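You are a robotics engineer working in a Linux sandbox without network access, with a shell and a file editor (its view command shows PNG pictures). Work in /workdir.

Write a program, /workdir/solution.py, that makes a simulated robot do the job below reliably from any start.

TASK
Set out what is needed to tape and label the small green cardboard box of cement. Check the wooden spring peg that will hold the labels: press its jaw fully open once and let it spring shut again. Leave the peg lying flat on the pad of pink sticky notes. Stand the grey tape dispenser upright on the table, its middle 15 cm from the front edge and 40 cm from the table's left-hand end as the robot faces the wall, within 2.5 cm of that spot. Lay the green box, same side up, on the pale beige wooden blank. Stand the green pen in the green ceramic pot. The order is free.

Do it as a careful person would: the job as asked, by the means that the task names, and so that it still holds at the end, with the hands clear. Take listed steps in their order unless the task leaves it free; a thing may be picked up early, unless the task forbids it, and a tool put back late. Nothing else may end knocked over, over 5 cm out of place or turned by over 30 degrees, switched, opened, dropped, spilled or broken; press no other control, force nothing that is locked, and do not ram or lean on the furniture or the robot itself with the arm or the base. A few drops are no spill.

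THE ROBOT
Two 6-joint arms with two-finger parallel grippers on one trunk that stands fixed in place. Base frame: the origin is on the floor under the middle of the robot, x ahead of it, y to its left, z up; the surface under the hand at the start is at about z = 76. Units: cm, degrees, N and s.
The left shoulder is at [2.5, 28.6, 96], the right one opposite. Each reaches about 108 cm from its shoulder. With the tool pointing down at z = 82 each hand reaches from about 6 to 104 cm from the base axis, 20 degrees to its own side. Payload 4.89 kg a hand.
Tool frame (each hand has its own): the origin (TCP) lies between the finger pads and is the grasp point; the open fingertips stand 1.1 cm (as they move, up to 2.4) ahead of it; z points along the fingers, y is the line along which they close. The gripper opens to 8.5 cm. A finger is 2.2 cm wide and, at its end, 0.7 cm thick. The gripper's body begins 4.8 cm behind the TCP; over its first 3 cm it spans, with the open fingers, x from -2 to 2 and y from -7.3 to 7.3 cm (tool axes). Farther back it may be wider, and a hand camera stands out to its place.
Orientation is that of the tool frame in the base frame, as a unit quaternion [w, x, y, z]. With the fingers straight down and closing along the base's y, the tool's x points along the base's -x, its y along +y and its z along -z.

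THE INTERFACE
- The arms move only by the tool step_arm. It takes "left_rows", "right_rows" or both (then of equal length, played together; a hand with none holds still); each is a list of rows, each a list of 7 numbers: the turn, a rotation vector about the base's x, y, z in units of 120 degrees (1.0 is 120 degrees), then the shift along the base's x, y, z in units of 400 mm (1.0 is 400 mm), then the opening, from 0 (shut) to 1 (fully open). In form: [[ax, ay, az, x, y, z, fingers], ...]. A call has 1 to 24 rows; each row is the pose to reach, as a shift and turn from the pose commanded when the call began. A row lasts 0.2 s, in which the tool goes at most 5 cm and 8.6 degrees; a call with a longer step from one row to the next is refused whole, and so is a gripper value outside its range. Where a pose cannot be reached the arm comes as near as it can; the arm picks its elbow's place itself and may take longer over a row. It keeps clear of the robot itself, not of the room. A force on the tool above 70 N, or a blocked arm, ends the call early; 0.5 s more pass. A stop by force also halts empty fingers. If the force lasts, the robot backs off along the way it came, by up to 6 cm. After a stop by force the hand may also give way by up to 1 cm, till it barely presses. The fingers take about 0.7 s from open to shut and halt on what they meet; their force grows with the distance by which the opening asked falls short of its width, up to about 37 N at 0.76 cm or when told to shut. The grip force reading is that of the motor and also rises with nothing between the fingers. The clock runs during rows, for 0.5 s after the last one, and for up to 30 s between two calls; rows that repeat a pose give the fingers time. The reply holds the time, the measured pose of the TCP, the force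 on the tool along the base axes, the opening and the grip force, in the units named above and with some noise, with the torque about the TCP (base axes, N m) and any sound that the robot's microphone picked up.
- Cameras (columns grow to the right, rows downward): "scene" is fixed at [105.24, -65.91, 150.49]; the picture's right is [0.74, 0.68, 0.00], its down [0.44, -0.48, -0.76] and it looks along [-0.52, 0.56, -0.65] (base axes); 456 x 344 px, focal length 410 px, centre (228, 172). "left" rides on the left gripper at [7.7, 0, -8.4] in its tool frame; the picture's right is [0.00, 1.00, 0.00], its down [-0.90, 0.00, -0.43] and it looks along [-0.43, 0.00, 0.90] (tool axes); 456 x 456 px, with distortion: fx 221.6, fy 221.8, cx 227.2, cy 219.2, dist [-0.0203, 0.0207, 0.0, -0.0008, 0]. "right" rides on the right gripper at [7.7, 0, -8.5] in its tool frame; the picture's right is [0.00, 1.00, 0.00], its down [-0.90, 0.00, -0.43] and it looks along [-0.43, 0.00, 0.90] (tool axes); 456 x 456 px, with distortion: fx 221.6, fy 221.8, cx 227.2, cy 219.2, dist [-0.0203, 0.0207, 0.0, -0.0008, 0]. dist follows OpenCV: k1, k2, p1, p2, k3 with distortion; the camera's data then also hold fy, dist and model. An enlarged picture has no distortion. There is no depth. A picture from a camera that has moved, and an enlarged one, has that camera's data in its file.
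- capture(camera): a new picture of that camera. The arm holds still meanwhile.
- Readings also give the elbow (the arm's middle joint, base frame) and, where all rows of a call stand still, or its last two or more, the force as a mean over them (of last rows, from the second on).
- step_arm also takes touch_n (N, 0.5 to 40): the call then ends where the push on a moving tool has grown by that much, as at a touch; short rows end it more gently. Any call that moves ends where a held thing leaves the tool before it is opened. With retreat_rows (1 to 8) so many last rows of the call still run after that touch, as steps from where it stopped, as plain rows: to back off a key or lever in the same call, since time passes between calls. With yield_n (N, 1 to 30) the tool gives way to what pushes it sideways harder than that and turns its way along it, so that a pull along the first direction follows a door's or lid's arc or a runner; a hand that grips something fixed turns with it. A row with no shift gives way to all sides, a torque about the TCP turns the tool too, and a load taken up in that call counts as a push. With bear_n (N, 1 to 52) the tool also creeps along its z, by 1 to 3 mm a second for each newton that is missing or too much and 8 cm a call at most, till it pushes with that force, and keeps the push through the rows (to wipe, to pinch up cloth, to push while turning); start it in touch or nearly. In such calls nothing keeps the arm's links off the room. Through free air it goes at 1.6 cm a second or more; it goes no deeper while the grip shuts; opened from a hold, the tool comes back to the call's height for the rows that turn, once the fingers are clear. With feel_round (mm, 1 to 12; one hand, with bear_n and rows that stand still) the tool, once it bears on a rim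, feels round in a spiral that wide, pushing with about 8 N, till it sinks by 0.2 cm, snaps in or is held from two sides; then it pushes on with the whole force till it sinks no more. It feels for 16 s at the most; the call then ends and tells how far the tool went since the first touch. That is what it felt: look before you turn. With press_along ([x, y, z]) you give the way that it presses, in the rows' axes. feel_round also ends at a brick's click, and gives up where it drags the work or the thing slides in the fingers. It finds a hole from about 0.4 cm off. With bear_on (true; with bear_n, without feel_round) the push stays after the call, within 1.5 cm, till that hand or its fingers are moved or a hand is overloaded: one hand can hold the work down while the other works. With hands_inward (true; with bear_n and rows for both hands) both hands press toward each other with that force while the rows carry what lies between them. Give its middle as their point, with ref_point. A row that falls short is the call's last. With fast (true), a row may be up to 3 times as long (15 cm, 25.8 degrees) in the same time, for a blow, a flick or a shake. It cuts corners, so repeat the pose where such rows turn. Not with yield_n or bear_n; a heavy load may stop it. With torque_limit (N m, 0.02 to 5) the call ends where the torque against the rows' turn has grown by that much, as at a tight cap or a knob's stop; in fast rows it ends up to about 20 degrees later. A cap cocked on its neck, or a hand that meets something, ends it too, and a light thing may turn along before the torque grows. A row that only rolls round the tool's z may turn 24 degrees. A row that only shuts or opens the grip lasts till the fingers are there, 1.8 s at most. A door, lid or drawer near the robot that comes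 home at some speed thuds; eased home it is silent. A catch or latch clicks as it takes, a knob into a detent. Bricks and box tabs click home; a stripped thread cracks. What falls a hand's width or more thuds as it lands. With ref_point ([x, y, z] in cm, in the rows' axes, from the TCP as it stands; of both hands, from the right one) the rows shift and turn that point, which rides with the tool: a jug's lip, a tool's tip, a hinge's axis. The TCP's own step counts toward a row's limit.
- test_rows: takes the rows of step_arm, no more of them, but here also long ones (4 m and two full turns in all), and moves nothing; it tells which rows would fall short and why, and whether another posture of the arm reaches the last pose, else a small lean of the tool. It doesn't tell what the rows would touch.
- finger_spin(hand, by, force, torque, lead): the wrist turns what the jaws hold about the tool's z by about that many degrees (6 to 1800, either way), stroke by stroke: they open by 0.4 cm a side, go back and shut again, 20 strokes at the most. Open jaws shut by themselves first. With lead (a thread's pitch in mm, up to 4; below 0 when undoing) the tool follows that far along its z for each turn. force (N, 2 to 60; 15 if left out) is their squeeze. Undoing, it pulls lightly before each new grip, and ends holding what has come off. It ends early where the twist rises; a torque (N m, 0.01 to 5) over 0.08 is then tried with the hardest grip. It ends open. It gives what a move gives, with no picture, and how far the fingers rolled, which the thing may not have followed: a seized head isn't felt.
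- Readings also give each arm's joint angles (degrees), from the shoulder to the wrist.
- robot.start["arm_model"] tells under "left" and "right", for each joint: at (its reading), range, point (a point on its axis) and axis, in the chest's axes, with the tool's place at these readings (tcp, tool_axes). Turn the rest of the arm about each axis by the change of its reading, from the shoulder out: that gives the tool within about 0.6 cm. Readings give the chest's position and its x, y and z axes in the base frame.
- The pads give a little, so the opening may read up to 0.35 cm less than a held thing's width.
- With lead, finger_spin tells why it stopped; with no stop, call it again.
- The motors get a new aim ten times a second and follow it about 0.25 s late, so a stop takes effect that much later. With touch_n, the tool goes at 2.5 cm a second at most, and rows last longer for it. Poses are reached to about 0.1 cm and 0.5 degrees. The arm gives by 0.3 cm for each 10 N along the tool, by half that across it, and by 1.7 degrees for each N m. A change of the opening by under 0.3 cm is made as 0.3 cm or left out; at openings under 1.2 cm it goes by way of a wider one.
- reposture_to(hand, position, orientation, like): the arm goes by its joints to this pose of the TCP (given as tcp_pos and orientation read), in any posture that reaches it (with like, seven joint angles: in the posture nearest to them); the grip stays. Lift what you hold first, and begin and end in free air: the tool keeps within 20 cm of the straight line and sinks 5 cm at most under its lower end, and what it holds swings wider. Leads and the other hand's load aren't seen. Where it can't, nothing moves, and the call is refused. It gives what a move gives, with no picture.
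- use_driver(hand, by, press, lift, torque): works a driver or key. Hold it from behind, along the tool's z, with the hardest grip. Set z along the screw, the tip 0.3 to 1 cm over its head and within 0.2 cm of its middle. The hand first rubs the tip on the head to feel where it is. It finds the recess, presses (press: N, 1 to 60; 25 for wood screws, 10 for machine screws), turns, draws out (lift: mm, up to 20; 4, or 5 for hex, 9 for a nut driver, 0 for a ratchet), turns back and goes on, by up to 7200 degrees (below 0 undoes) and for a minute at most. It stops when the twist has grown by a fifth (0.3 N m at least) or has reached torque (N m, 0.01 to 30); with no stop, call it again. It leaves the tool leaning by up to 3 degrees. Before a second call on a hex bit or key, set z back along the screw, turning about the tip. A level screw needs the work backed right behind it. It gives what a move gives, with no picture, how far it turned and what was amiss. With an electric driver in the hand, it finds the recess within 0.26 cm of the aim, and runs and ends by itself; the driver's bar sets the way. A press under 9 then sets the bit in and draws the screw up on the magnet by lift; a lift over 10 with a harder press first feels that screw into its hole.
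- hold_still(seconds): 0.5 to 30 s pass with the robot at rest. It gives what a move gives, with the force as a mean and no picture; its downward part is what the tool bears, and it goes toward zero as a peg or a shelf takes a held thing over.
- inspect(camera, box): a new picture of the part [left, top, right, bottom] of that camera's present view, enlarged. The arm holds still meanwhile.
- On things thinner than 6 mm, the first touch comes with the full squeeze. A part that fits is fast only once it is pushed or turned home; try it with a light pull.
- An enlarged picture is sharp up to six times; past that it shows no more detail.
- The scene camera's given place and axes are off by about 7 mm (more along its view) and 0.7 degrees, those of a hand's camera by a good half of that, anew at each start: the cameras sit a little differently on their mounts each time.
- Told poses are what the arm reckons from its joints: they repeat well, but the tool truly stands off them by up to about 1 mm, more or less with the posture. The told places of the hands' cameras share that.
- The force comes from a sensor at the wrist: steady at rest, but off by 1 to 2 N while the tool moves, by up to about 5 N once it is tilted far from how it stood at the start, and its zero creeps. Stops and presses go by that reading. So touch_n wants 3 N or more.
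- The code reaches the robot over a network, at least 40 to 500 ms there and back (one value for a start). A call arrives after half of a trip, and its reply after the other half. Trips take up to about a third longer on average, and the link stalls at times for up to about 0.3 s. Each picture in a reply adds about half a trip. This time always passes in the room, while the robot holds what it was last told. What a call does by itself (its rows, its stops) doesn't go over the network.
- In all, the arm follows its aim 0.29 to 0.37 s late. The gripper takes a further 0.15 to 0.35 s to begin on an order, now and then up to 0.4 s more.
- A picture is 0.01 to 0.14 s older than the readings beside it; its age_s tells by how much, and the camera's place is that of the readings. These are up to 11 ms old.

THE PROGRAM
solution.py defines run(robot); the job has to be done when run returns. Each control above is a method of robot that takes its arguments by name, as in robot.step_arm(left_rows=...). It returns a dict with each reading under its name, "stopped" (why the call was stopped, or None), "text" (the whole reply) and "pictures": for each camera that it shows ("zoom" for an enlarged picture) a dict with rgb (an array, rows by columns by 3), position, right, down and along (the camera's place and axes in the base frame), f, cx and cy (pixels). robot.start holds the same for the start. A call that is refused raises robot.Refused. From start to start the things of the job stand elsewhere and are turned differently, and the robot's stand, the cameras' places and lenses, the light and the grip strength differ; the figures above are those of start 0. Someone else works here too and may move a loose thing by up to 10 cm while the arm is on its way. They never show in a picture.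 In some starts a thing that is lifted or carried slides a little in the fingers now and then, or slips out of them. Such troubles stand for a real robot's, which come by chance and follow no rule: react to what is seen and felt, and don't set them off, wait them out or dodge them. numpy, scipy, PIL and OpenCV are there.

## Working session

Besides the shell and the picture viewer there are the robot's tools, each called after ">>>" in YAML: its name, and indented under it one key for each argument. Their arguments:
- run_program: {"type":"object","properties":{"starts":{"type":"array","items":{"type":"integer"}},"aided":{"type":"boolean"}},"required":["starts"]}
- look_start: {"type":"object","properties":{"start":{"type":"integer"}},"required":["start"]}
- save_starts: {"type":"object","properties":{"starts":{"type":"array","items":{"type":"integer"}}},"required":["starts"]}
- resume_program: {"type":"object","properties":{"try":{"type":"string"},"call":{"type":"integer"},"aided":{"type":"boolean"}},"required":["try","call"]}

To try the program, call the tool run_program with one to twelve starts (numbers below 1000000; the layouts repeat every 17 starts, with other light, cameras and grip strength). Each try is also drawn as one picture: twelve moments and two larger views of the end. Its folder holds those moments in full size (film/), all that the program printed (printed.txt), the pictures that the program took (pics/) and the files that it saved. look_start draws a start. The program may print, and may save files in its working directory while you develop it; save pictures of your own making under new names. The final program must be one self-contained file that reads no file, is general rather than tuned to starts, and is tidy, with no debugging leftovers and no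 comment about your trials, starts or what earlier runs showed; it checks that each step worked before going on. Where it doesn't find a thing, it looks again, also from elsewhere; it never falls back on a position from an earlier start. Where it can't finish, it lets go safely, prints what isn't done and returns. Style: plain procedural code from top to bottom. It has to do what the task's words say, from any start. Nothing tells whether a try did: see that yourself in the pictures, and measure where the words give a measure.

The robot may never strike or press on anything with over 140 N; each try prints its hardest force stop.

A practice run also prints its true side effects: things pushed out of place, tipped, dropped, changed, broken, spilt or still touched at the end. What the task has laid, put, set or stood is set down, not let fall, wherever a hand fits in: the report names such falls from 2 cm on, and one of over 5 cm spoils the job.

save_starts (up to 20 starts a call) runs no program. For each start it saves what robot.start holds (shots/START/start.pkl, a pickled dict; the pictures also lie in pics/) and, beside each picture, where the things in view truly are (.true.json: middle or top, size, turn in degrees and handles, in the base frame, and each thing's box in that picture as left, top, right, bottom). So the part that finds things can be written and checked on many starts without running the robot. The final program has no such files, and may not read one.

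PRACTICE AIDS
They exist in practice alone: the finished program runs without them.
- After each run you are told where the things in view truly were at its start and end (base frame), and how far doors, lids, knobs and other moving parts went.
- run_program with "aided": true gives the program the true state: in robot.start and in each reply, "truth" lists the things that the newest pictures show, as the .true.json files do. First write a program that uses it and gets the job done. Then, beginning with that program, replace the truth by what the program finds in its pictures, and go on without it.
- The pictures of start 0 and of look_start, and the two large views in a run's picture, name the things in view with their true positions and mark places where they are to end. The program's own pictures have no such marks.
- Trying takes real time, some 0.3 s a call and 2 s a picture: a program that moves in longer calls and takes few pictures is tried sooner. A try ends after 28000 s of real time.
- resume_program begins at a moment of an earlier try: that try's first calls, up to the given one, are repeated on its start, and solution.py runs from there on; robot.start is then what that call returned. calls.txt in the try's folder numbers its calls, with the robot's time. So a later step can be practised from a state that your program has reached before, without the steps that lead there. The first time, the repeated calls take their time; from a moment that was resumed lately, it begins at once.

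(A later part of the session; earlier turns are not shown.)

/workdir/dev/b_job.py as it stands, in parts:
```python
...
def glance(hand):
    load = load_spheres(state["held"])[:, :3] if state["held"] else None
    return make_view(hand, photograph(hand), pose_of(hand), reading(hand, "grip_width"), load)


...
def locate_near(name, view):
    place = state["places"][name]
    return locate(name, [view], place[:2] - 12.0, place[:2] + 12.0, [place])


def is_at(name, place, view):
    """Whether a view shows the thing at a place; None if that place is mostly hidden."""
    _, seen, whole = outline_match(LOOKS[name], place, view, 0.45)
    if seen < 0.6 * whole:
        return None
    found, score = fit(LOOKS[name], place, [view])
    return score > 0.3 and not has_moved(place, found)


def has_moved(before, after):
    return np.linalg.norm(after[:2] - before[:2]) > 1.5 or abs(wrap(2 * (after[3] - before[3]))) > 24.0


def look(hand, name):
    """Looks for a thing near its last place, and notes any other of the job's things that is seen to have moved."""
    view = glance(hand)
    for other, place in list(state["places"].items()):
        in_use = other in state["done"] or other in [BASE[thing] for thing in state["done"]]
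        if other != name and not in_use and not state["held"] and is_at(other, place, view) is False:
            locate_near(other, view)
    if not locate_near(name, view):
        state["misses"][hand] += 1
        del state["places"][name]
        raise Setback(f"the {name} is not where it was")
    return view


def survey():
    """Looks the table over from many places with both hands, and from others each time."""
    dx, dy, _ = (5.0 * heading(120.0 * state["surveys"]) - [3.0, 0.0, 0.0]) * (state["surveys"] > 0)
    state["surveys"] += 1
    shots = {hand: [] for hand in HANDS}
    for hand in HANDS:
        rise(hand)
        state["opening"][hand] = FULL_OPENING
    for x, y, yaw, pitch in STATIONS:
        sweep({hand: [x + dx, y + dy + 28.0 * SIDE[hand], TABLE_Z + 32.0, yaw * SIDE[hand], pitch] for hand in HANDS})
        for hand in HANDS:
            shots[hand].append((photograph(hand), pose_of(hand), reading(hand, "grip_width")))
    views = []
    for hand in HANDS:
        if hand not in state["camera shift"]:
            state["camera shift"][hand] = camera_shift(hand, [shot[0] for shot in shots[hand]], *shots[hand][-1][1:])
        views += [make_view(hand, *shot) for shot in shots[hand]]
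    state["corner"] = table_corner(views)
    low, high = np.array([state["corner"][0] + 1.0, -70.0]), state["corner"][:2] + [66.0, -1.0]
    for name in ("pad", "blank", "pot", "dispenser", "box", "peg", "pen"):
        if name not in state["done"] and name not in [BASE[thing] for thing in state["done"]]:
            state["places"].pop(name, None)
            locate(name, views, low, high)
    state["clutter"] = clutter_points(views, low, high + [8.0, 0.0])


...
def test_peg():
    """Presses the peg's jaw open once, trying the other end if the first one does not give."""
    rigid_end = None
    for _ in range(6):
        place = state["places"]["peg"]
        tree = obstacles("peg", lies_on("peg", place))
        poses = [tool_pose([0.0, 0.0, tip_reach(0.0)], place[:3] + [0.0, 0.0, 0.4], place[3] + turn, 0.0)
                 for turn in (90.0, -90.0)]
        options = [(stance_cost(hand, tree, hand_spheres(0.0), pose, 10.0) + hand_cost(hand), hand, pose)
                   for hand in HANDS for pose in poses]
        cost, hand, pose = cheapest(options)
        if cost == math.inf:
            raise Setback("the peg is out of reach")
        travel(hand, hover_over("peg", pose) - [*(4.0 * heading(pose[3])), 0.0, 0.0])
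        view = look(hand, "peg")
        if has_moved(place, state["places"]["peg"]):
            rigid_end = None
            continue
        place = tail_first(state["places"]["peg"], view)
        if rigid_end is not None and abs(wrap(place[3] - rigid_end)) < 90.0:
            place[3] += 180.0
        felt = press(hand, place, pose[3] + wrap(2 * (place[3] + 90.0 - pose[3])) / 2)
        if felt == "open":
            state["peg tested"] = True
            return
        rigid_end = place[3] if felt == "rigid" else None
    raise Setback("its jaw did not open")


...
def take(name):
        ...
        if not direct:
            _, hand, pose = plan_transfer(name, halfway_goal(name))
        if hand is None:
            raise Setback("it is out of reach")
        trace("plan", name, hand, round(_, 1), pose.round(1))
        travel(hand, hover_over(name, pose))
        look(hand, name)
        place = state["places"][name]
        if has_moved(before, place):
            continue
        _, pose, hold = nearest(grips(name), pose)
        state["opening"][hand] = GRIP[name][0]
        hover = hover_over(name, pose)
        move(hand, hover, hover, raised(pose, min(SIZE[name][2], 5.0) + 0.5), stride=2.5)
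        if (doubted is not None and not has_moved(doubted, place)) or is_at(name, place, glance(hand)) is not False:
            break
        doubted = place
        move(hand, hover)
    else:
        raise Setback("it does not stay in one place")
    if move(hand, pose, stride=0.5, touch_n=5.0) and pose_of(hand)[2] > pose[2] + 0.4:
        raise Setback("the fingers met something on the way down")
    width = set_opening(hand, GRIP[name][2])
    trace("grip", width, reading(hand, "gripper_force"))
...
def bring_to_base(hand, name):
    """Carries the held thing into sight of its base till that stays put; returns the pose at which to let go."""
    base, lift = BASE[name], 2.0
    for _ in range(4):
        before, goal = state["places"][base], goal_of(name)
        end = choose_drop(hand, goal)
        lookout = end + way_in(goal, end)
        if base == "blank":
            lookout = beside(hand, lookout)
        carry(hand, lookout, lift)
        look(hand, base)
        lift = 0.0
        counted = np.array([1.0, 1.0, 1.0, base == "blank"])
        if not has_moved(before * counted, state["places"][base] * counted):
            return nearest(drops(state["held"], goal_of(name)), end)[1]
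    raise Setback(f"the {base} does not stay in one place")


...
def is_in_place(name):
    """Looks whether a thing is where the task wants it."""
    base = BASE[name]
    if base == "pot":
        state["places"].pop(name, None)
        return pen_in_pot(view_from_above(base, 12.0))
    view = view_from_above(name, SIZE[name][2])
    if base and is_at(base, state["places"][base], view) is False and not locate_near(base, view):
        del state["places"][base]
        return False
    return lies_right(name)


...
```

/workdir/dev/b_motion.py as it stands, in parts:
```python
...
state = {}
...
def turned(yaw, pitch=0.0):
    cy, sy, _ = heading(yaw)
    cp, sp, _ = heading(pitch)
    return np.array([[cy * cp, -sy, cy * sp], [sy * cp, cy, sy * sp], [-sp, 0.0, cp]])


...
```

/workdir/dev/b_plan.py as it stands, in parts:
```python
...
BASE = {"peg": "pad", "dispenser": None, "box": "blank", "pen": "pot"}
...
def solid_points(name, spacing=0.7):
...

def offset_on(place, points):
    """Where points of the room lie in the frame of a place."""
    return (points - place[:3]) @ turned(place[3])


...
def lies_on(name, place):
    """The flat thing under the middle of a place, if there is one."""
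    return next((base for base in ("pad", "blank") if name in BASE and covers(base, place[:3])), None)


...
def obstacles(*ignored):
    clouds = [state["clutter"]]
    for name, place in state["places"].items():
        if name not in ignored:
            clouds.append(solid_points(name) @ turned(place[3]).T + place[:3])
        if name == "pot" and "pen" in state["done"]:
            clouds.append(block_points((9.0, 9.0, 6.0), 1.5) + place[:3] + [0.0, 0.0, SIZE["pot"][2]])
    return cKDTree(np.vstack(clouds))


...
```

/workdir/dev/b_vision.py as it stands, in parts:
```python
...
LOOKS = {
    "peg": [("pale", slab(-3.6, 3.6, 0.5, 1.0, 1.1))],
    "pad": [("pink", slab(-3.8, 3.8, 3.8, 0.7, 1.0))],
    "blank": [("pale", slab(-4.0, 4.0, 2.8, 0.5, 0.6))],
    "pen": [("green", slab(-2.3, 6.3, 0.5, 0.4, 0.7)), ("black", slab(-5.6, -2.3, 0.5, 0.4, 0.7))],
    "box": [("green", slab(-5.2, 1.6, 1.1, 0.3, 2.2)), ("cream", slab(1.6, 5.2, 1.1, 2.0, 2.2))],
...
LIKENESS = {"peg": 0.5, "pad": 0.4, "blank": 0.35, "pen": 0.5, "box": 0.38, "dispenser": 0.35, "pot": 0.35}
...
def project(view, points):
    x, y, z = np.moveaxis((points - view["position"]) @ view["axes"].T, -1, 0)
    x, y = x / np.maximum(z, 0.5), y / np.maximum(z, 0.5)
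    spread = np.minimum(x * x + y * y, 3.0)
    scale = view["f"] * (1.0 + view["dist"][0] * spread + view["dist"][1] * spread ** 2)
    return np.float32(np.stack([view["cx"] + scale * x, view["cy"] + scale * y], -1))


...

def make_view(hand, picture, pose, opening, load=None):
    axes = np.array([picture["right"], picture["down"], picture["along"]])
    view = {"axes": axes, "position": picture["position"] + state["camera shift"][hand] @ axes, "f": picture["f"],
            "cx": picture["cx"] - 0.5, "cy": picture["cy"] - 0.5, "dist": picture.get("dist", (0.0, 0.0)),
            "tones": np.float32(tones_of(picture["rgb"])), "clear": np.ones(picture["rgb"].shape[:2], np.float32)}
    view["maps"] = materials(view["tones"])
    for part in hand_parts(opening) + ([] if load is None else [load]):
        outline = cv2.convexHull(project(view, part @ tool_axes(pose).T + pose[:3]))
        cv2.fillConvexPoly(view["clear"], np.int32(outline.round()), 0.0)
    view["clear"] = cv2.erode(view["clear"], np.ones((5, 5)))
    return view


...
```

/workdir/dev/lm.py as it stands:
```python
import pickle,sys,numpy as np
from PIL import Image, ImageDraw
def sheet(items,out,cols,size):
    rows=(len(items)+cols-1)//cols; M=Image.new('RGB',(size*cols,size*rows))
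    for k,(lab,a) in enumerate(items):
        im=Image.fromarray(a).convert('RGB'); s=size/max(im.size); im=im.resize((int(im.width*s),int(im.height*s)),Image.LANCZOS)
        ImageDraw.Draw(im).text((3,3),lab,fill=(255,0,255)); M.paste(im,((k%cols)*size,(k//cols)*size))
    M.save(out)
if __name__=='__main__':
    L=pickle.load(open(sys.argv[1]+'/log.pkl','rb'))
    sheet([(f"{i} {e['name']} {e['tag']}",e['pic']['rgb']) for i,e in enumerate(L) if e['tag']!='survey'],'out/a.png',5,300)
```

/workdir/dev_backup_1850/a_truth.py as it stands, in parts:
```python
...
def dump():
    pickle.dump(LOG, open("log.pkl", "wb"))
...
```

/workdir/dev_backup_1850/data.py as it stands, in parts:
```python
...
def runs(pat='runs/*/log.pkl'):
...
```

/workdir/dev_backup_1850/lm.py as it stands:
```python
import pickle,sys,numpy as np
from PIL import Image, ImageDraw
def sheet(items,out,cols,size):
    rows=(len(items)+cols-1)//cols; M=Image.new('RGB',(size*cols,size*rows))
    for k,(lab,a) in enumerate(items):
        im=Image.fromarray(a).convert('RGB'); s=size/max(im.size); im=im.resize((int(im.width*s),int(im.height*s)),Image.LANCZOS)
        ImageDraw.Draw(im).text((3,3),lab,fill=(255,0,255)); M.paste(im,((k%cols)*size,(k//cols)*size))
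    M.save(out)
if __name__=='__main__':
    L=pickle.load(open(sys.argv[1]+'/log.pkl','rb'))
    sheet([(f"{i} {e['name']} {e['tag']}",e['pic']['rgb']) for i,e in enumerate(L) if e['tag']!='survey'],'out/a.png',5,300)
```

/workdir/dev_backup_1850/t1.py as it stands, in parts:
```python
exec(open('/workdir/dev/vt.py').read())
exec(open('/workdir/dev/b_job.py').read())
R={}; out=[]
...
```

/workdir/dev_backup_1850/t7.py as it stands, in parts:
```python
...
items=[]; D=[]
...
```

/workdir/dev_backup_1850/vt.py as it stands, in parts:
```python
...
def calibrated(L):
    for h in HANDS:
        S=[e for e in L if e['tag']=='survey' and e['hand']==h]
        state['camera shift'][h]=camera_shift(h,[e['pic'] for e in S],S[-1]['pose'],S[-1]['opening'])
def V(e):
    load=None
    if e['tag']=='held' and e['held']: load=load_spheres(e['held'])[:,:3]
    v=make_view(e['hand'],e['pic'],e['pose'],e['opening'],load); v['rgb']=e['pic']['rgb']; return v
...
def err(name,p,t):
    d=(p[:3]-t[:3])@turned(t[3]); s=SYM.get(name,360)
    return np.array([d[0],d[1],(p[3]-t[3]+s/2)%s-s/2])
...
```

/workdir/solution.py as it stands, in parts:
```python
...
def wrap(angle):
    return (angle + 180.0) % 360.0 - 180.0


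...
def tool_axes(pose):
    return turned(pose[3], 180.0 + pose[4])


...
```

View /tmp/m104.png

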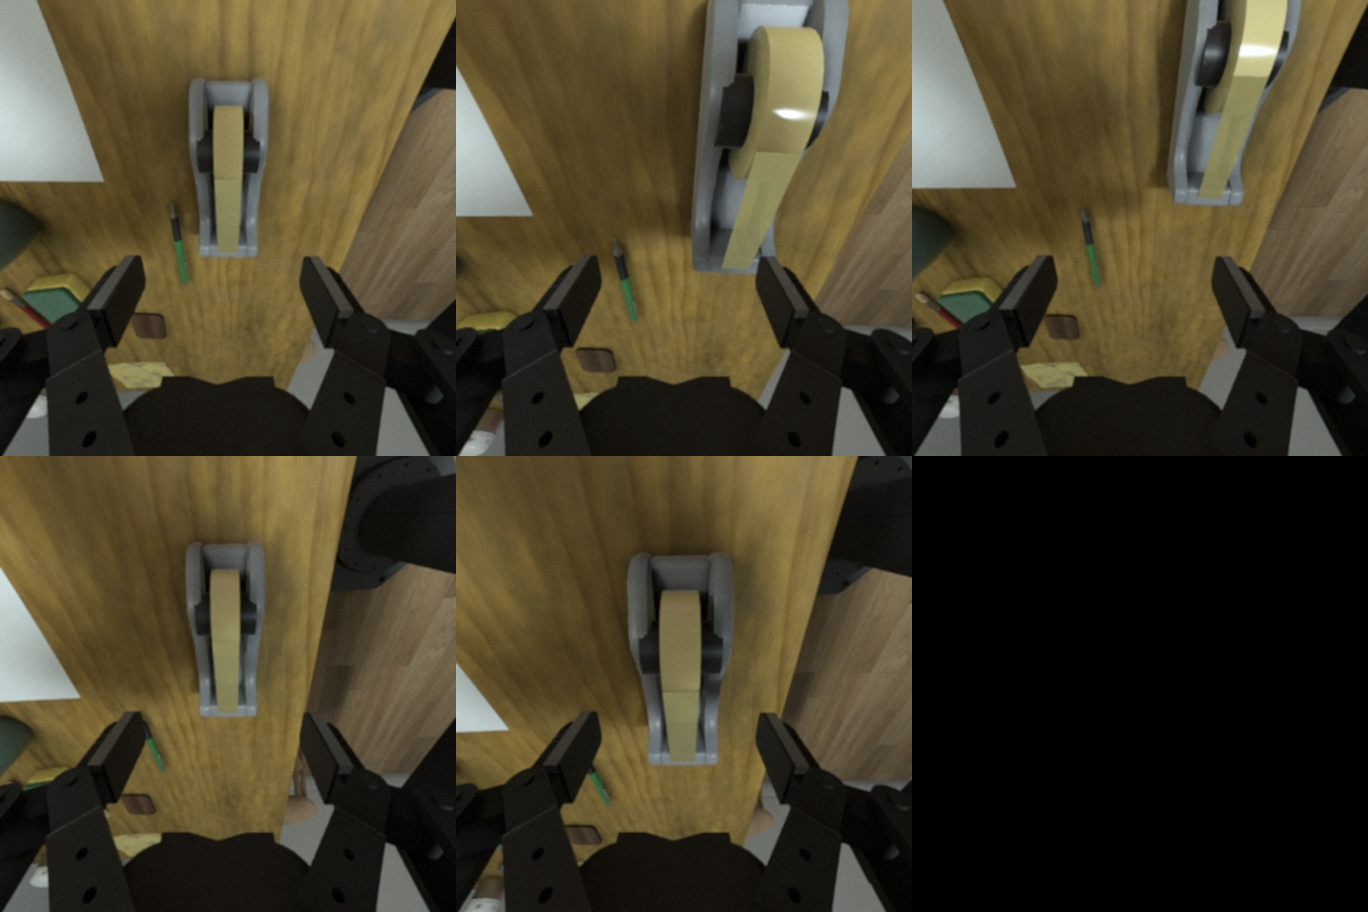

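```bash
cd /workdir && cat dev/b_log.py dev/build.sh; cat dev/vt.py; sed -n 1,80p dev/t9.py; ls runs | tail -40; ls runs/013_start98 | head -20
```

```text
import pickle, sys, traceback
LOG = []
def trace(*a):
    print(round(state["readings"]["clock"]), *a, file=open("trace.txt", "a"))
_attempt = attempt
_recover = recover
def recover(trouble):
    trace("SETBACK", trouble, pose_of(state["busy hand"]).round(1))
    _recover(trouble)
def photograph(hand):
    r = state["robot"].capture(camera=hand)
    stack = [f.name for f in traceback.extract_stack()]
    tag = "survey" if "survey" in stack else "check" if "is_in_place" in stack else "held" if state["held"] else "side" if "test_peg" in stack else "hover" if "look" in stack else "low"
    f = sys._getframe(2)
    LOG.append(dict(tag=tag, name=f.f_locals.get("name"), hand=hand, pic=r["pictures"][hand], truth=r.get("truth", []), pose=pose_of(hand),
                    opening=reading(hand, "grip_width"), clock=state["readings"]["clock"], held=state["held"], places=dict(state["places"])))
    return r["pictures"][hand]
_run = run
def run(robot):
    np.set_printoptions(suppress=True)
    try:
        _run(robot)
    finally:
        pickle.dump(LOG, open("log.pkl", "wb"))
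cd /workdir; cat dev/b_motion.py dev/b_plan.py dev/b_vision.py dev/b_job.py dev/b_log.py > solution.py; python -m py_compile solution.py
import sys; sys.path.insert(0,'/workdir/dev')
from data import *
from lm import sheet
for f in ('b_motion','b_plan','b_vision'): exec(open(f'/workdir/dev/{f}.py').read(),globals())
state['camera shift']={'left':np.zeros(3),'right':np.zeros(3)}
np.set_printoptions(precision=2,suppress=True,linewidth=200)
PAL={"wood":(70,50,10),"paper":(130,130,130),"pale":(255,150,0),"pink":(255,0,200),"green":(0,255,0),"teal":(0,200,255),"grey":(60,60,255),"cream":(255,255,120),"black":(150,0,0)}
def paint(v):
    return np.clip(sum(v['maps'][k][...,None]*np.array(c) for k,c in PAL.items()),0,255).astype(np.uint8)
def calibrated(L):
    for h in HANDS:
        S=[e for e in L if e['tag']=='survey' and e['hand']==h]
        state['camera shift'][h]=camera_shift(h,[e['pic'] for e in S],S[-1]['pose'],S[-1]['opening'])
def V(e):
    load=None
    if e['tag']=='held' and e['held']: load=load_spheres(e['held'])[:,:3]
    v=make_view(e['hand'],e['pic'],e['pose'],e['opening'],load); v['rgb']=e['pic']['rgb']; return v
SYM={'pot':1e-9,'pad':90,'peg':180,'blank':180,'dispenser':180}
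def err(name,p,t):
    d=(p[:3]-t[:3])@turned(t[3]); s=SYM.get(name,360)
    return np.array([d[0],d[1],(p[3]-t[3]+s/2)%s-s/2])
def draw(v,name,p,col=(255,0,0),im=None):
    im=v['rgb'].copy() if im is None else im
    for m,c in LOOKS[name]:
        cv2.polylines(im,[np.int32(cv2.convexHull(project(v,c@turned(p[3]).T+p[:3]))*16)],True,col,1,cv2.LINE_AA,4)
    return im

_fit,_om=fit,outline_match
def fit(k,*a): return _fit(LOOKS[k] if isinstance(k,str) else k,*a)
def outline_match(k,*a): return _om(LOOKS[k] if isinstance(k,str) else k,*a)
exec(open('/workdir/dev/vt.py').read())
exec(open('/workdir/dev/rel.py').read())
ims=[]
for name,L in runs('runs/00[89]*/log.pkl'):
    calibrated(L); S=[e for e in L if e['tag']=='survey'][:18]; vs=[V(e) for e in S]; tf=S[0]['tf']
    c=np.array([tf[0]-13,tf[1]+80,76,0])
    g,h=relief(vs,np.array([c[0]+1,c[1]-125]),np.array([c[0]+70,c[1]-19]))
    r=g[...,:2]-c[:2]
    jar=np.linalg.norm(r-[57,-68.7],axis=-1)<2.5; ep=np.linalg.norm(r-[53.1,-89.8],axis=-1)<2.4
    print(name,'jar',(h[jar]>7).mean().round(2),h[jar].max(),'epoxy',(h[ep]>6).mean().round(2),h[ep].max())
    rgb=0;w=1e-12
    for v in vs:
        px=project(v,g+[0,0,76]); ray=v['position']-g-[0,0,76]; tr=(sample(v['clear'],px)*ray[...,2]**8/np.sum(ray*ray,-1)**6)[...,None]*1e4
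        rgb=rgb+tr*sample(v['rgb'],px); w=w+tr
    a=np.uint8(rgb/w); b=cv2.applyColorMap(np.uint8(np.clip(h*17,0,255)),cv2.COLORMAP_TURBO)[...,::-1]; b=np.where(h[...,None]>0,b,a//2)
    b=cv2.resize(b,None,fx=2,fy=2,interpolation=cv2.INTER_NEAREST)
    for p in([57,-68.7],[53.1,-89.8]): cv2.circle(b,(int((p[1]+125)*4),int((p[0]-1)*4)),10,(255,255,255),1)
    ims.append(b[:274,:422])
ims+=[ims[0]*0]*(-len(ims)%3); ims=[np.hstack(ims[i:i+3]) for i in range(0,len(ims),3)]
cv2.imwrite('out/a.png',np.vstack(ims)[:,:,::-1])
007_start20
007_start21
007_start24
007_start26
007_start28
007_start30
007_start32
008_start38
009_start34
009_start39
009_start40
009_start42
009_start44
009_start46
009_start48
009_start50
010_start50
011_start52
011_start54
011_start56
011_start58
011_start60
011_start62
011_start63
011_start66
012_start70
012_start72
012_start74
012_start76
012_start78
012_start81
012_start82
012_start84
012_start87
012_start98
013_start70
014_start103
014_start104
014_start105
014_start106ls: cannot access 'runs/013_start98': No such file or directory
```

```bash
cd /workdir && cat dev/data.py; ls runs/*/log.pkl | wc -l; python - <<'EOF'
import sys, json, numpy as np
sys.path.insert(0,'/workdir')
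import solution as s
from PIL import Image
j=json.load(open('runs/014_start104/pics/075_right.json')); print(j)
pic={k:(np.array(v) if isinstance(v,list) else v) for k,v in j.items()}
pic['rgb']=np.array(Image.open('runs/014_start104/pics/075_right.png').convert('RGB'))
EOF
```

```text
import pickle,glob,numpy as np
TRUE = {"peg": "spring peg", "pad": "sticky notes", "dispenser": "tape dispenser", "box": "cement box", "blank": "wood blank", "pen": "pen", "pot": "stick pot"}
def runs(pat='runs/*/log.pkl'):
    for f in sorted(glob.glob('/workdir/'+pat)):
        L=pickle.load(open(f,'rb'))
        if not L or 'name' not in L[0] or not L[0].get('truth'): continue
        tf=[t for e in L for t in e['truth'] if t['name']=='table front'][0]['top']
        for e in L:
            e['tf']=tf; e['T']={}
            for t in e['truth']:
                if t['name']=='wood blank' and abs(t['centre'][0]-tf[0]-17)<0.3 and abs(t['centre'][1]-tf[1]-46)<0.3: continue
                for k,v in TRUE.items():
                    if t['name']==v and 'centre' in t:
                        e['T'][k]=np.array([*t['centre'][:2],t['foot_top_z'][0],t['yaw']+(180 if k=='pen' else 0),t['tilt']])
        yield f.split('/')[-2],L
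37
{'position': [55.74, 1.33, 91.89], 'right': [-0.9999, 0.015, -0.0078], 'down': [0.0077, 0.8154, 0.5789], 'along': [0.0151, 0.5788, -0.8154], 'f': 221.6, 'cx': 227.2, 'cy': 219.2, 'fy': 221.8, 'dist': [-0.0203, 0.0207, 0.0, -0.0008, 0], 'model': 'radial', 'age_s': 0.114}
```

```bash
cd /workdir && cat > dev/t16.py <<'EOF'
exec(open('/workdir/dev/vt.py').read())
fit,outline_match=_fit,_om
exec(open('/workdir/dev/b_job.py').read())
def trace(*a): pass
import sys, multiprocessing as mp
def work(item):
    rname,L=item
    out=[]
    calibrated(L)
    for i,e in enumerate(L):
        if e['tag']=='survey' or e['held']: continue
        v=V(e)
        names=[e['name']] if e['tag']=='low' else [n for n in e['places'] if n!=e['name']]
        for n in names:
            if n not in e['places']: continue
            state['places']=dict(e['places'])
            p=e['places'][n]
            r=is_at(n,p,v)
            if r is None and e['tag']!='low': continue
            T=[x['T'][n] for x in L[max(0,i-0):i+1] if n in x['T']]
            if not T: T=[x['T'][n] for x in L[:i] if n in x['T']][-1:]
            t=T[0]
            if n=='pen' and t[4]>30: continue
            off=np.linalg.norm(t[:2]-p[:2])
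            sc=fit(LOOKS[n],p,[v])[1]
            res=None
            if r is not None and not r:
                ok=locate_near(n,v)
                res=(bool(ok), round(float(np.linalg.norm(state['places'][n][:2]-t[:2])),1), round(float(err(n,state['places'][n],t)[2]),0))
            out.append((rname,i,e['tag'],n,repr(r),round(float(sc),2),round(float(off),1),res))
    return out
with mp.Pool(4) as P:
    R=[x for o in P.map(work,list(runs('runs/0[01]*/log.pkl'))) for x in o]
pickle.dump(R,open('/tmp/t16.pkl','wb'))
import collections
print(collections.Counter((r[2]=='low',r[4],r[6]>1.5) for r in R))
for r in R:
    if r[4]!='True' or r[6]>1.5: print(r)
EOF
nproc; time python dev/t16.py 2>&1 | tail -150
```

```text
2
multiprocessing.pool.RemoteTraceback: 
"""
Traceback (most recent call last):
  File "/workdir/dev/t16.py", line 13, in work
    names=[e['name']] if e['tag']=='low' else [n for n in e['places'] if n!=e['name']]
                                                          ~^^^^^^^^^^
KeyError: 'places'
"""

The above exception was the direct cause of the following exception:

Traceback (most recent call last):
  File "/workdir/dev/t16.py", line 33, in <module>
    R=[x for o in P.map(work,list(runs('runs/0[01]*/log.pkl'))) for x in o]
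                  ~~~~~^^^^^^^^^^^^^^^^^^^^^^^^^^^^^^^^^^^^^^^^
KeyError: 'places'
real	0m21.076s
user	0m34.759s
sys	0m4.170s
```

```bash
cd /workdir && sed -i "s/    out=\[\]$/    out=[]\n    if 'places' not in L[0]: return out/; s/mp.Pool(4)/mp.Pool(2)/" dev/t16.py && time python dev/t16.py 2>&1 | tail -150
```

```text
Counter({(False, 'True', False): 472, (True, 'True', False): 119, (False, 'np.False_', False): 33, (False, 'False', False): 24, (True, 'np.False_', True): 5, (True, 'True', True): 5, (False, 'True', True): 3, (False, 'np.False_', True): 1, (True, 'np.False_', False): 1, (True, 'False', True): 1})
('008_start38', 30, 'hover', 'pot', 'False', 0.59, 0.3, (True, 0.2, 0.0))
('008_start38', 37, 'hover', 'pot', 'False', 0.67, 0.3, (True, 0.2, -0.0))
('008_start38', 40, 'check', 'blank', 'np.False_', 0.19, 0.3, (False, 0.3, 1.0))
('008_start38', 41, 'check', 'blank', 'np.False_', 0.27, 0.3, (False, 0.3, 1.0))
('008_start38', 43, 'check', 'blank', 'np.False_', 0.06, 0.3, (False, 0.3, 1.0))
('008_start38', 43, 'check', 'dispenser', 'False', 0.5, 0.3, (True, 1.6, 3.0))
('008_start38', 43, 'check', 'box', 'np.False_', 0.26, 0.1, (True, 6.2, 162.0))
('009_start34', 31, 'low', 'pen', 'np.False_', 0.0, 6.5, (True, 0.1, 0.0))
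('009_start39', 24, 'low', 'dispenser', 'np.False_', 0.06, 9.5, (True, 1.6, -0.0))
('009_start39', 39, 'check', 'blank', 'np.False_', 0.28, 0.3, (False, 0.3, 0.0))
('009_start39', 62, 'low', 'peg', 'True', 0.61, 35.0, None)
('009_start39', 64, 'low', 'peg', 'True', 0.61, 35.1, None)
('009_start39', 66, 'low', 'peg', 'True', 0.56, 35.1, None)
('009_start39', 68, 'low', 'peg', 'True', 0.63, 35.1, None)
('009_start39', 69, 'hover', 'blank', 'np.False_', 0.23, 0.3, (False, 0.3, 0.0))
('009_start39', 70, 'low', 'peg', 'True', 0.48, 35.1, None)
('009_start39', 71, 'check', 'peg', 'True', 0.58, 35.1, None)
('009_start39', 72, 'check', 'peg', 'True', 0.77, 35.1, None)
('009_start39', 253, 'check', 'peg', 'True', 0.91, 34.4, None)
('009_start40', 52, 'check', 'pot', 'False', 0.69, 0.0, (True, 0.1, -0.0))
('009_start40', 53, 'hover', 'blank', 'np.False_', 0.27, 0.3, (False, 0.3, 0.0))
('009_start40', 57, 'check', 'pad', 'False', 0.74, 0.2, (True, 1.7, 2.0))
('009_start42', 27, 'hover', 'pot', 'False', 0.57, 0.1, (True, 0.4, 0.0))
('009_start42', 36, 'check', 'blank', 'np.False_', 0.29, 0.6, (False, 0.6, -5.0))
('009_start46', 30, 'hover', 'pot', 'False', 0.82, 0.1, (True, 0.1, 0.0))
('009_start46', 31, 'hover', 'pot', 'False', 0.91, 0.1, (True, 0.0, 0.0))
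('009_start46', 34, 'hover', 'pot', 'False', 0.6, 0.3, (True, 0.3, 0.0))
('009_start46', 56, 'hover', 'pot', 'np.False_', 0.19, 0.6, (False, 0.6, 0.0))
('009_start46', 240, 'check', 'blank', 'np.False_', 0.25, 0.2, (False, 0.2, 1.0))
('009_start48', 35, 'check', 'blank', 'np.False_', 0.3, 0.3, (False, 0.3, -0.0))
('009_start50', 77, 'check', 'blank', 'np.False_', 0.09, 0.6, (False, 0.6, 2.0))
('009_start50', 77, 'check', 'pot', 'False', 0.51, 0.3, (True, 0.2, -0.0))
('009_start50', 77, 'check', 'box', 'np.False_', 0.25, 0.4, (True, 6.3, -172.0))
('011_start52', 22, 'check', 'pen', 'np.False_', 0.1, 0.1, (False, 0.1, -1.0))
('011_start52', 31, 'low', 'pen', 'np.False_', 0.0, 9.2, (False, 9.2, 10.0))
('011_start52', 39, 'check', 'blank', 'np.False_', 0.12, 0.4, (False, 0.4, 0.0))
('011_start54', 35, 'check', 'pot', 'False', 0.54, 0.4, (True, 0.9, 0.0))
('011_start56', 36, 'check', 'blank', 'np.False_', 0.3, 0.1, (False, 0.1, -0.0))
('011_start58', 35, 'check', 'pot', 'False', 0.51, 0.4, (True, 0.8, 0.0))
('011_start60', 35, 'check', 'pot', 'False', 0.52, 0.4, (True, 1.1, -0.0))
('011_start62', 32, 'check', 'pot', 'False', 0.59, 0.2, (True, 0.1, -0.0))
('011_start62', 36, 'check', 'blank', 'np.False_', 0.09, 0.3, (False, 0.3, -2.0))
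('011_start62', 36, 'check', 'box', 'np.False_', 0.28, 0.2, (True, 5.5, 79.0))
('011_start63', 32, 'check', 'pen', 'np.False_', 0.0, 2.9, (True, 0.4, -0.0))
('011_start63', 34, 'hover', 'blank', 'np.False_', 0.24, 0.4, (False, 0.4, -3.0))
('011_start63', 40, 'check', 'blank', 'np.False_', 0.05, 0.4, (False, 0.4, -3.0))
('011_start66', 24, 'low', 'dispenser', 'np.False_', 0.06, 7.7, (True, 0.4, 1.0))
('011_start66', 37, 'check', 'pot', 'False', 0.47, 0.3, (True, 0.2, -0.0))
('012_start70', 40, 'check', 'blank', 'np.False_', 0.23, 0.6, (False, 0.6, -1.0))
('012_start70', 40, 'check', 'pot', 'False', 0.32, 0.3, (False, 0.3, 0.0))
('012_start70', 40, 'check', 'peg', 'False', 0.42, 0.3, (True, 6.5, 6.0))
('012_start72', 36, 'check', 'blank', 'np.False_', 0.16, 0.4, (False, 0.4, -1.0))
('012_start72', 38, 'check', 'blank', 'np.False_', 0.27, 0.4, (False, 0.4, -1.0))
('012_start74', 20, 'low', 'peg', 'np.False_', 0.03, 8.3, (True, 0.6, -0.0))
('012_start74', 29, 'hover', 'dispenser', 'False', 0.39, 0.2, (True, 2.2, 4.0))
('012_start74', 32, 'check', 'pot', 'False', 0.52, 0.8, (True, 1.0, 0.0))
('012_start74', 37, 'check', 'blank', 'np.False_', 0.02, 0.8, (False, 0.8, 1.0))
('012_start74', 38, 'check', 'blank', 'np.False_', 0.09, 0.8, (False, 0.8, 1.0))
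('012_start76', 26, 'hover', 'pot', 'False', 0.62, 0.2, (True, 0.8, -0.0))
('012_start78', 20, 'low', 'peg', 'np.False_', 0.17, 0.2, (False, 0.2, -1.0))
('012_start78', 33, 'check', 'blank', 'np.False_', 0.29, 0.3, (False, 0.3, 1.0))
('012_start81', 24, 'low', 'dispenser', 'False', 0.69, 6.8, (True, 0.4, -1.0))
('012_start81', 40, 'check', 'blank', 'np.False_', 0.05, 0.2, (False, 0.2, 1.0))
('012_start82', 37, 'check', 'pot', 'False', 0.57, 0.4, (True, 0.9, -0.0))
('012_start82', 38, 'check', 'pot', 'False', 0.44, 0.4, (True, 1.1, -0.0))
('012_start82', 38, 'check', 'peg', 'False', 0.58, 0.2, (True, 2.0, -3.0))
('012_start84', 53, 'hover', 'blank', 'np.False_', 0.27, 0.2, (False, 0.2, -1.0))
('012_start84', 57, 'check', 'pot', 'False', 0.53, 0.2, (True, 0.4, -0.0))
('012_start84', 58, 'check', 'blank', 'np.False_', 0.16, 0.2, (False, 0.2, -1.0))
('012_start87', 34, 'check', 'blank', 'np.False_', 0.24, 0.5, (False, 0.5, -1.0))
('012_start87', 34, 'check', 'pot', 'np.False_', 0.26, 0.2, (False, 0.2, -0.0))
('012_start98', 34, 'check', 'blank', 'np.False_', 0.04, 0.3, (False, 0.3, 1.0))
('012_start98', 34, 'check', 'pot', 'np.False_', 0.28, 0.1, (False, 0.1, -0.0))
real	0m19.270s
user	0m31.917s
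sys	0m2.504s
```

```bash
cd /workdir && cat > dev/t17.py <<'EOF'
exec(open('/workdir/dev/vt.py').read())
fit,outline_match=_fit,_om
exec(open('/workdir/dev/b_job.py').read())
def trace(*a): pass
import sys, multiprocessing as mp
def work(item):
    rname,L=item
    out=[]
    if 'places' not in L[0] or rname in('009_start39',): return out
    calibrated(L)
    for i,e in enumerate(L):
        n=e['name']
        if e['tag'] not in('check','hover') or n not in('peg','box') or n not in e['places']: continue
        v=V(e); state['places']=dict(e['places'])
        if not locate_near(n,v): continue
        p=state['places'][n]; b=BASE[n]
        on=lies_on(n,p)==b
        bp=state['places'].get(b) if on else np.array([p[0],p[1],76,p[3]])
        pts=solid_points(n,1.5)@turned(p[3]).T+p[:3]
        cv2.fillConvexPoly(v['clear'],np.int32(cv2.convexHull(project(v,pts)).round()),0.0)
        _,seen,whole=outline_match(LOOKS[b],bp,v,0.45)
        f,sc=fit(LOOKS[b],bp,[v])
        out.append((b,on,round(float(sc),2),round(seen/whole,2),round(float(np.linalg.norm(f[:2]-bp[:2])),1),round(float(abs(f[3]-bp[3]))),rname,i))
    return out
with mp.Pool(2) as P:
    R=[x for o in P.map(work,list(runs('runs/0[01]*/log.pkl'))) for x in o]
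for b in('pad','blank'):
    on=sorted([r for r in R if r[0]==b and r[1]],key=lambda r:r[2]); off=sorted([r for r in R if r[0]==b and not r[1]],key=lambda r:-r[2])
    print(b,len(on),len(off))
    for r in on[:10]: print('  on',r)
    print('  on max shift',max(r[4] for r in on),max(r[5] for r in on),'seen',min(r[3] for r in on),np.median([r[3] for r in on]))
    for r in off[:4]: print('  off',r)
EOF
python dev/t17.py
```

```text
pad 52 28
  on ('pad', True, 0.96, np.float64(0.94), 0.1, 1, '008_start38', 22)
  on ('pad', True, 0.96, np.float64(0.94), 0.4, 2, '011_start52', 39)
  on ('pad', True, 0.97, np.float64(0.94), 0.2, 1, '009_start46', 22)
  on ('pad', True, 0.97, np.float64(0.96), 0.1, 0, '009_start50', 40)
  on ('pad', True, 0.97, np.float64(0.93), 0.1, 0, '012_start72', 22)
  on ('pad', True, 0.97, np.float64(0.95), 0.0, 1, '012_start84', 42)
  on ('pad', True, 0.98, np.float64(0.89), 0.1, 1, '009_start34', 39)
  on ('pad', True, 0.98, np.float64(0.94), 0.1, 1, '011_start52', 22)
  on ('pad', True, 0.98, np.float64(0.91), 0.4, 0, '011_start54', 36)
  on ('pad', True, 0.98, np.float64(0.93), 0.1, 1, '011_start60', 22)
  on max shift 0.5 2 seen 0.85 0.93
  off ('pad', False, 0.01, np.float64(0.91), 3.1, 17, '009_start50', 37)
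  off ('pad', False, 0.0, np.float64(0.91), 1.5, 10, '008_start38', 19)
  off ('pad', False, 0.0, np.float64(0.91), 0.0, 0, '009_start34', 19)
  off ('pad', False, 0.0, np.float64(0.91), 0.0, 0, '009_start40', 21)
blank 52 30
  on ('blank', True, 0.03, np.float64(0.41), 0.7, 2, '012_start74', 37)
  on ('blank', True, 0.04, np.float64(0.44), 0.3, 1, '012_start81', 40)
  on ('blank', True, 0.05, np.float64(0.43), 0.4, 6, '012_start98', 34)
  on ('blank', True, 0.3, np.float64(0.45), 0.6, 1, '012_start87', 34)
  on ('blank', True, 0.35, np.float64(0.48), 0.4, 1, '008_start38', 41)
  on ('blank', True, 0.36, np.float64(0.46), 0.9, 2, '009_start50', 76)
  on ('blank', True, 0.36, np.float64(0.47), 0.5, 1, '012_start70', 40)
  on ('blank', True, 0.39, np.float64(0.47), 0.8, 3, '009_start42', 35)
  on ('blank', True, 0.39, np.float64(0.79), 0.4, 1, '011_start52', 29)
  on ('blank', True, 0.39, np.float64(0.43), 0.0, 1, '011_start58', 38)
  on max shift 0.9 6 seen 0.41 0.7050000000000001
  off ('blank', False, 0.08, np.float64(0.79), 1.8, 6, '009_start44', 28)
  off ('blank', False, 0.06, np.float64(0.77), 1.5, 14, '012_start82', 29)
  off ('blank', False, 0.05, np.float64(0.79), 2.3, 4, '012_start78', 26)
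  off ('blank', False, 0.03, np.float64(0.79), 0.0, 1, '008_start38', 33)
```

```bash
cd /workdir && python - <<'EOF'
def sub(path, old, new, n=1):
    s = open(path).read()
    assert s.count(old) == n, (path, old, s.count(old))
    open(path, 'w').write(s.replace(old, new))
P, V, J = 'dev/b_plan.py', 'dev/b_vision.py', 'dev/b_job.py'
sub(V, '''def make_view(hand,''', '''def mask_out(view, points):
    """Marks what a convex body hides in a view as not seen."""
    cv2.fillConvexPoly(view["clear"], np.int32(cv2.convexHull(project(view, points)).round()), 0.0)


def make_view(hand,''')
sub(V, '''        outline = cv2.convexHull(project(view, part @ tool_axes(pose).T + pose[:3]))
        cv2.fillConvexPoly(view["clear"], np.int32(outline.round()), 0.0)
''', '''        mask_out(view, part @ tool_axes(pose).T + pose[:3])
''')
sub(P, '''def offset_on(place, points):''', '''def placed_points(name):
    place = state["places"][name]
    return solid_points(name) @ turned(place[3]).T + place[:3]


def offset_on(place, points):''')
sub(P, '''            clouds.append(solid_points(name) @ turned(place[3]).T + place[:3])
''', '''            clouds.append(placed_points(name))
''')
sub(J, '''def is_at(name, place, view):
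    """Whether a view shows the thing at a place; None if that place is mostly hidden."""
    _, seen, whole = outline_match(LOOKS[name], place, view, 0.45)
    if seen < 0.6 * whole:
        return None
    found, score = fit(LOOKS[name], place, [view])
    return score > 0.3 and not has_moved(place, found)


def has_moved(before, after):
    return np.linalg.norm(after[:2] - before[:2]) > 1.5 or abs(wrap(2 * (after[3] - before[3]))) > 24.0
''', '''def has_moved(name, before, after):
    spun = name not in ("pad", "pot") and abs(wrap(2 * (after[3] - before[3]))) > 24.0
    return spun or np.linalg.norm(after[:2] - before[:2]) > 1.5


def is_gone(name, view):
    """Whether a view shows a thing's noted place, and the thing not at it."""
    place = state["places"][name]
    _, seen, whole = outline_match(LOOKS[name], place, view, 0.45)
    if seen < 0.6 * whole:
        return False
    found, score = fit(LOOKS[name], place, [view])
    return score < 0.6 * LIKENESS[name] or has_moved(name, place, found)
''')
sub(J, '''    for other, place in list(state["places"].items()):
        in_use = other in state["done"] or other in [BASE[thing] for thing in state["done"]]
        if other != name and not in_use and not state["held"] and is_at(other, place, view) is False:
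            locate_near(other, view)
''', '''    for other in list(state["places"]):
        apart = other not in (name, lies_on(name, state["places"][name]))
        if apart and not is_settled(other) and not state["held"] and is_gone(other, view):
            locate_near(other, view)
''')
sub(J, '''def look(hand, name):''', '''def is_settled(name):
    """Whether a thing is in its final place or bears one that is."""
    return any(name in (thing, BASE[thing]) for thing in state["done"])


def look(hand, name):''')
sub(J, '''        if name not in state["done"] and name not in [BASE[thing] for thing in state["done"]]:
''', '''        if not is_settled(name):
''')
sub(J, '''        if has_moved(place, state["places"]["peg"]):''', '''        if has_moved("peg", place, state["places"]["peg"]):''')
sub(J, '''        if has_moved(before, place):''', '''        if has_moved(name, before, place):''')
sub(J, '''        if (doubted is not None and not has_moved(doubted, place)) or is_at(name, place, glance(hand)) is not False:
''', '''        if (doubted is not None and not has_moved(name, doubted, place)) or not is_gone(name, glance(hand)):
''')
sub(J, '''        counted = np.array([1.0, 1.0, 1.0, base == "blank"])
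        if not has_moved(before * counted, state["places"][base] * counted):
''', '''        if not has_moved(base, before, state["places"][base]):
''')
sub(J, '''    if base and is_at(base, state["places"][base], view) is False and not locate_near(base, view):
''', '''    mask_out(view, placed_points(name))
    if base and is_gone(base, view) and not locate_near(base, view):
''')
EOF
sh dev/final.sh; grep -n "is_at\|is False\|is not False\|has_moved\| is True" solution.py; awk 'length > 120' solution.py
cat > dev/t16.py <<'EOF'
exec(open('/workdir/dev/vt.py').read())
fit,outline_match=_fit,_om
exec(open('/workdir/dev/b_job.py').read())
def trace(*a): pass
import sys, multiprocessing as mp
def work(item):
    rname,L=item
    out=[]
    if 'places' not in L[0] or rname=='009_start39': return out
    calibrated(L)
    for i,e in enumerate(L):
        if e['tag']=='survey' or e['held']: continue
        v=V(e)
        names=[e['name']] if e['tag']=='low' else [n for n in e['places'] if n!=e['name']]
        for n in names:
            if n not in e['places']: continue
            state['places']=dict(e['places'])
            p=e['places'][n]
            settled = (n in BASE and lies_on(n,p)==BASE[n] and BASE[n]) or any(BASE[k]==n and k in e['places'] and lies_on(k,e['places'][k])==n for k in BASE) or (n=='dispenser' and abs(p[0]-e['tf'][0]-2)<2 and abs(p[1]-e['tf'][1]-40)<2)
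            if settled: continue
            r=bool(is_gone(n,v))
            T=[x['T'][n] for x in L[:i+1] if n in x['T']][-1:]
            t=T[0]
            if n=='pen' and t[4]>30: continue
            off=np.linalg.norm(t[:2]-p[:2])
            res=None
            if r:
                ok=locate_near(n,v)
                res=(bool(ok), round(float(np.linalg.norm(state['places'][n][:2]-t[:2])),1), round(float(err(n,state['places'][n],t)[2]),0))
            out.append((rname,i,e['tag'],n,r,round(float(off),1),res))
    return out
with mp.Pool(2) as P:
    R=[x for o in P.map(work,list(runs('runs/0[01]*/log.pkl'))) for x in o]
import collections
print(collections.Counter((r[2]=='low',r[4],r[5]>1.5) for r in R))
for r in R:
    if r[4] or r[5]>1.5: print(r)
EOF
python dev/t16.py
```

```text
739:def has_moved(name, before, after):
751:    return score < 0.6 * LIKENESS[name] or has_moved(name, place, found)
863:        if has_moved("peg", place, state["places"]["peg"]):
893:        if has_moved(name, before, place):
899:        if (doubted is not None and not has_moved(name, doubted, place)) or not is_gone(name, glance(hand)):
955:        if not has_moved(base, before, state["places"][base]):
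Counter({(False, False, False): 1052, (True, False, False): 114, (True, True, True): 5, (False, True, False): 2, (False, False, True): 2, (False, True, True): 1, (True, True, False): 1})
('009_start34', 31, 'low', 'pen', True, 6.5, (True, 0.1, 0.0))
('009_start46', 56, 'hover', 'pot', True, 0.6, (False, 0.6, 0.0))
('011_start52', 22, 'check', 'pen', True, 0.1, (False, 0.1, -1.0))
('011_start52', 31, 'low', 'pen', True, 9.2, (False, 9.2, 10.0))
('011_start63', 28, 'hover', 'pen', False, 2.9, None)
('011_start63', 29, 'hover', 'pen', False, 2.9, None)
('011_start63', 32, 'check', 'pen', True, 2.9, (True, 0.4, -0.0))
('011_start66', 24, 'low', 'dispenser', True, 7.7, (True, 0.4, 1.0))
('012_start74', 20, 'low', 'peg', True, 8.3, (True, 0.6, -0.0))
('012_start78', 20, 'low', 'peg', True, 0.2, (False, 0.2, -1.0))
('012_start81', 24, 'low', 'dispenser', True, 6.8, (True, 0.4, -1.0))
```

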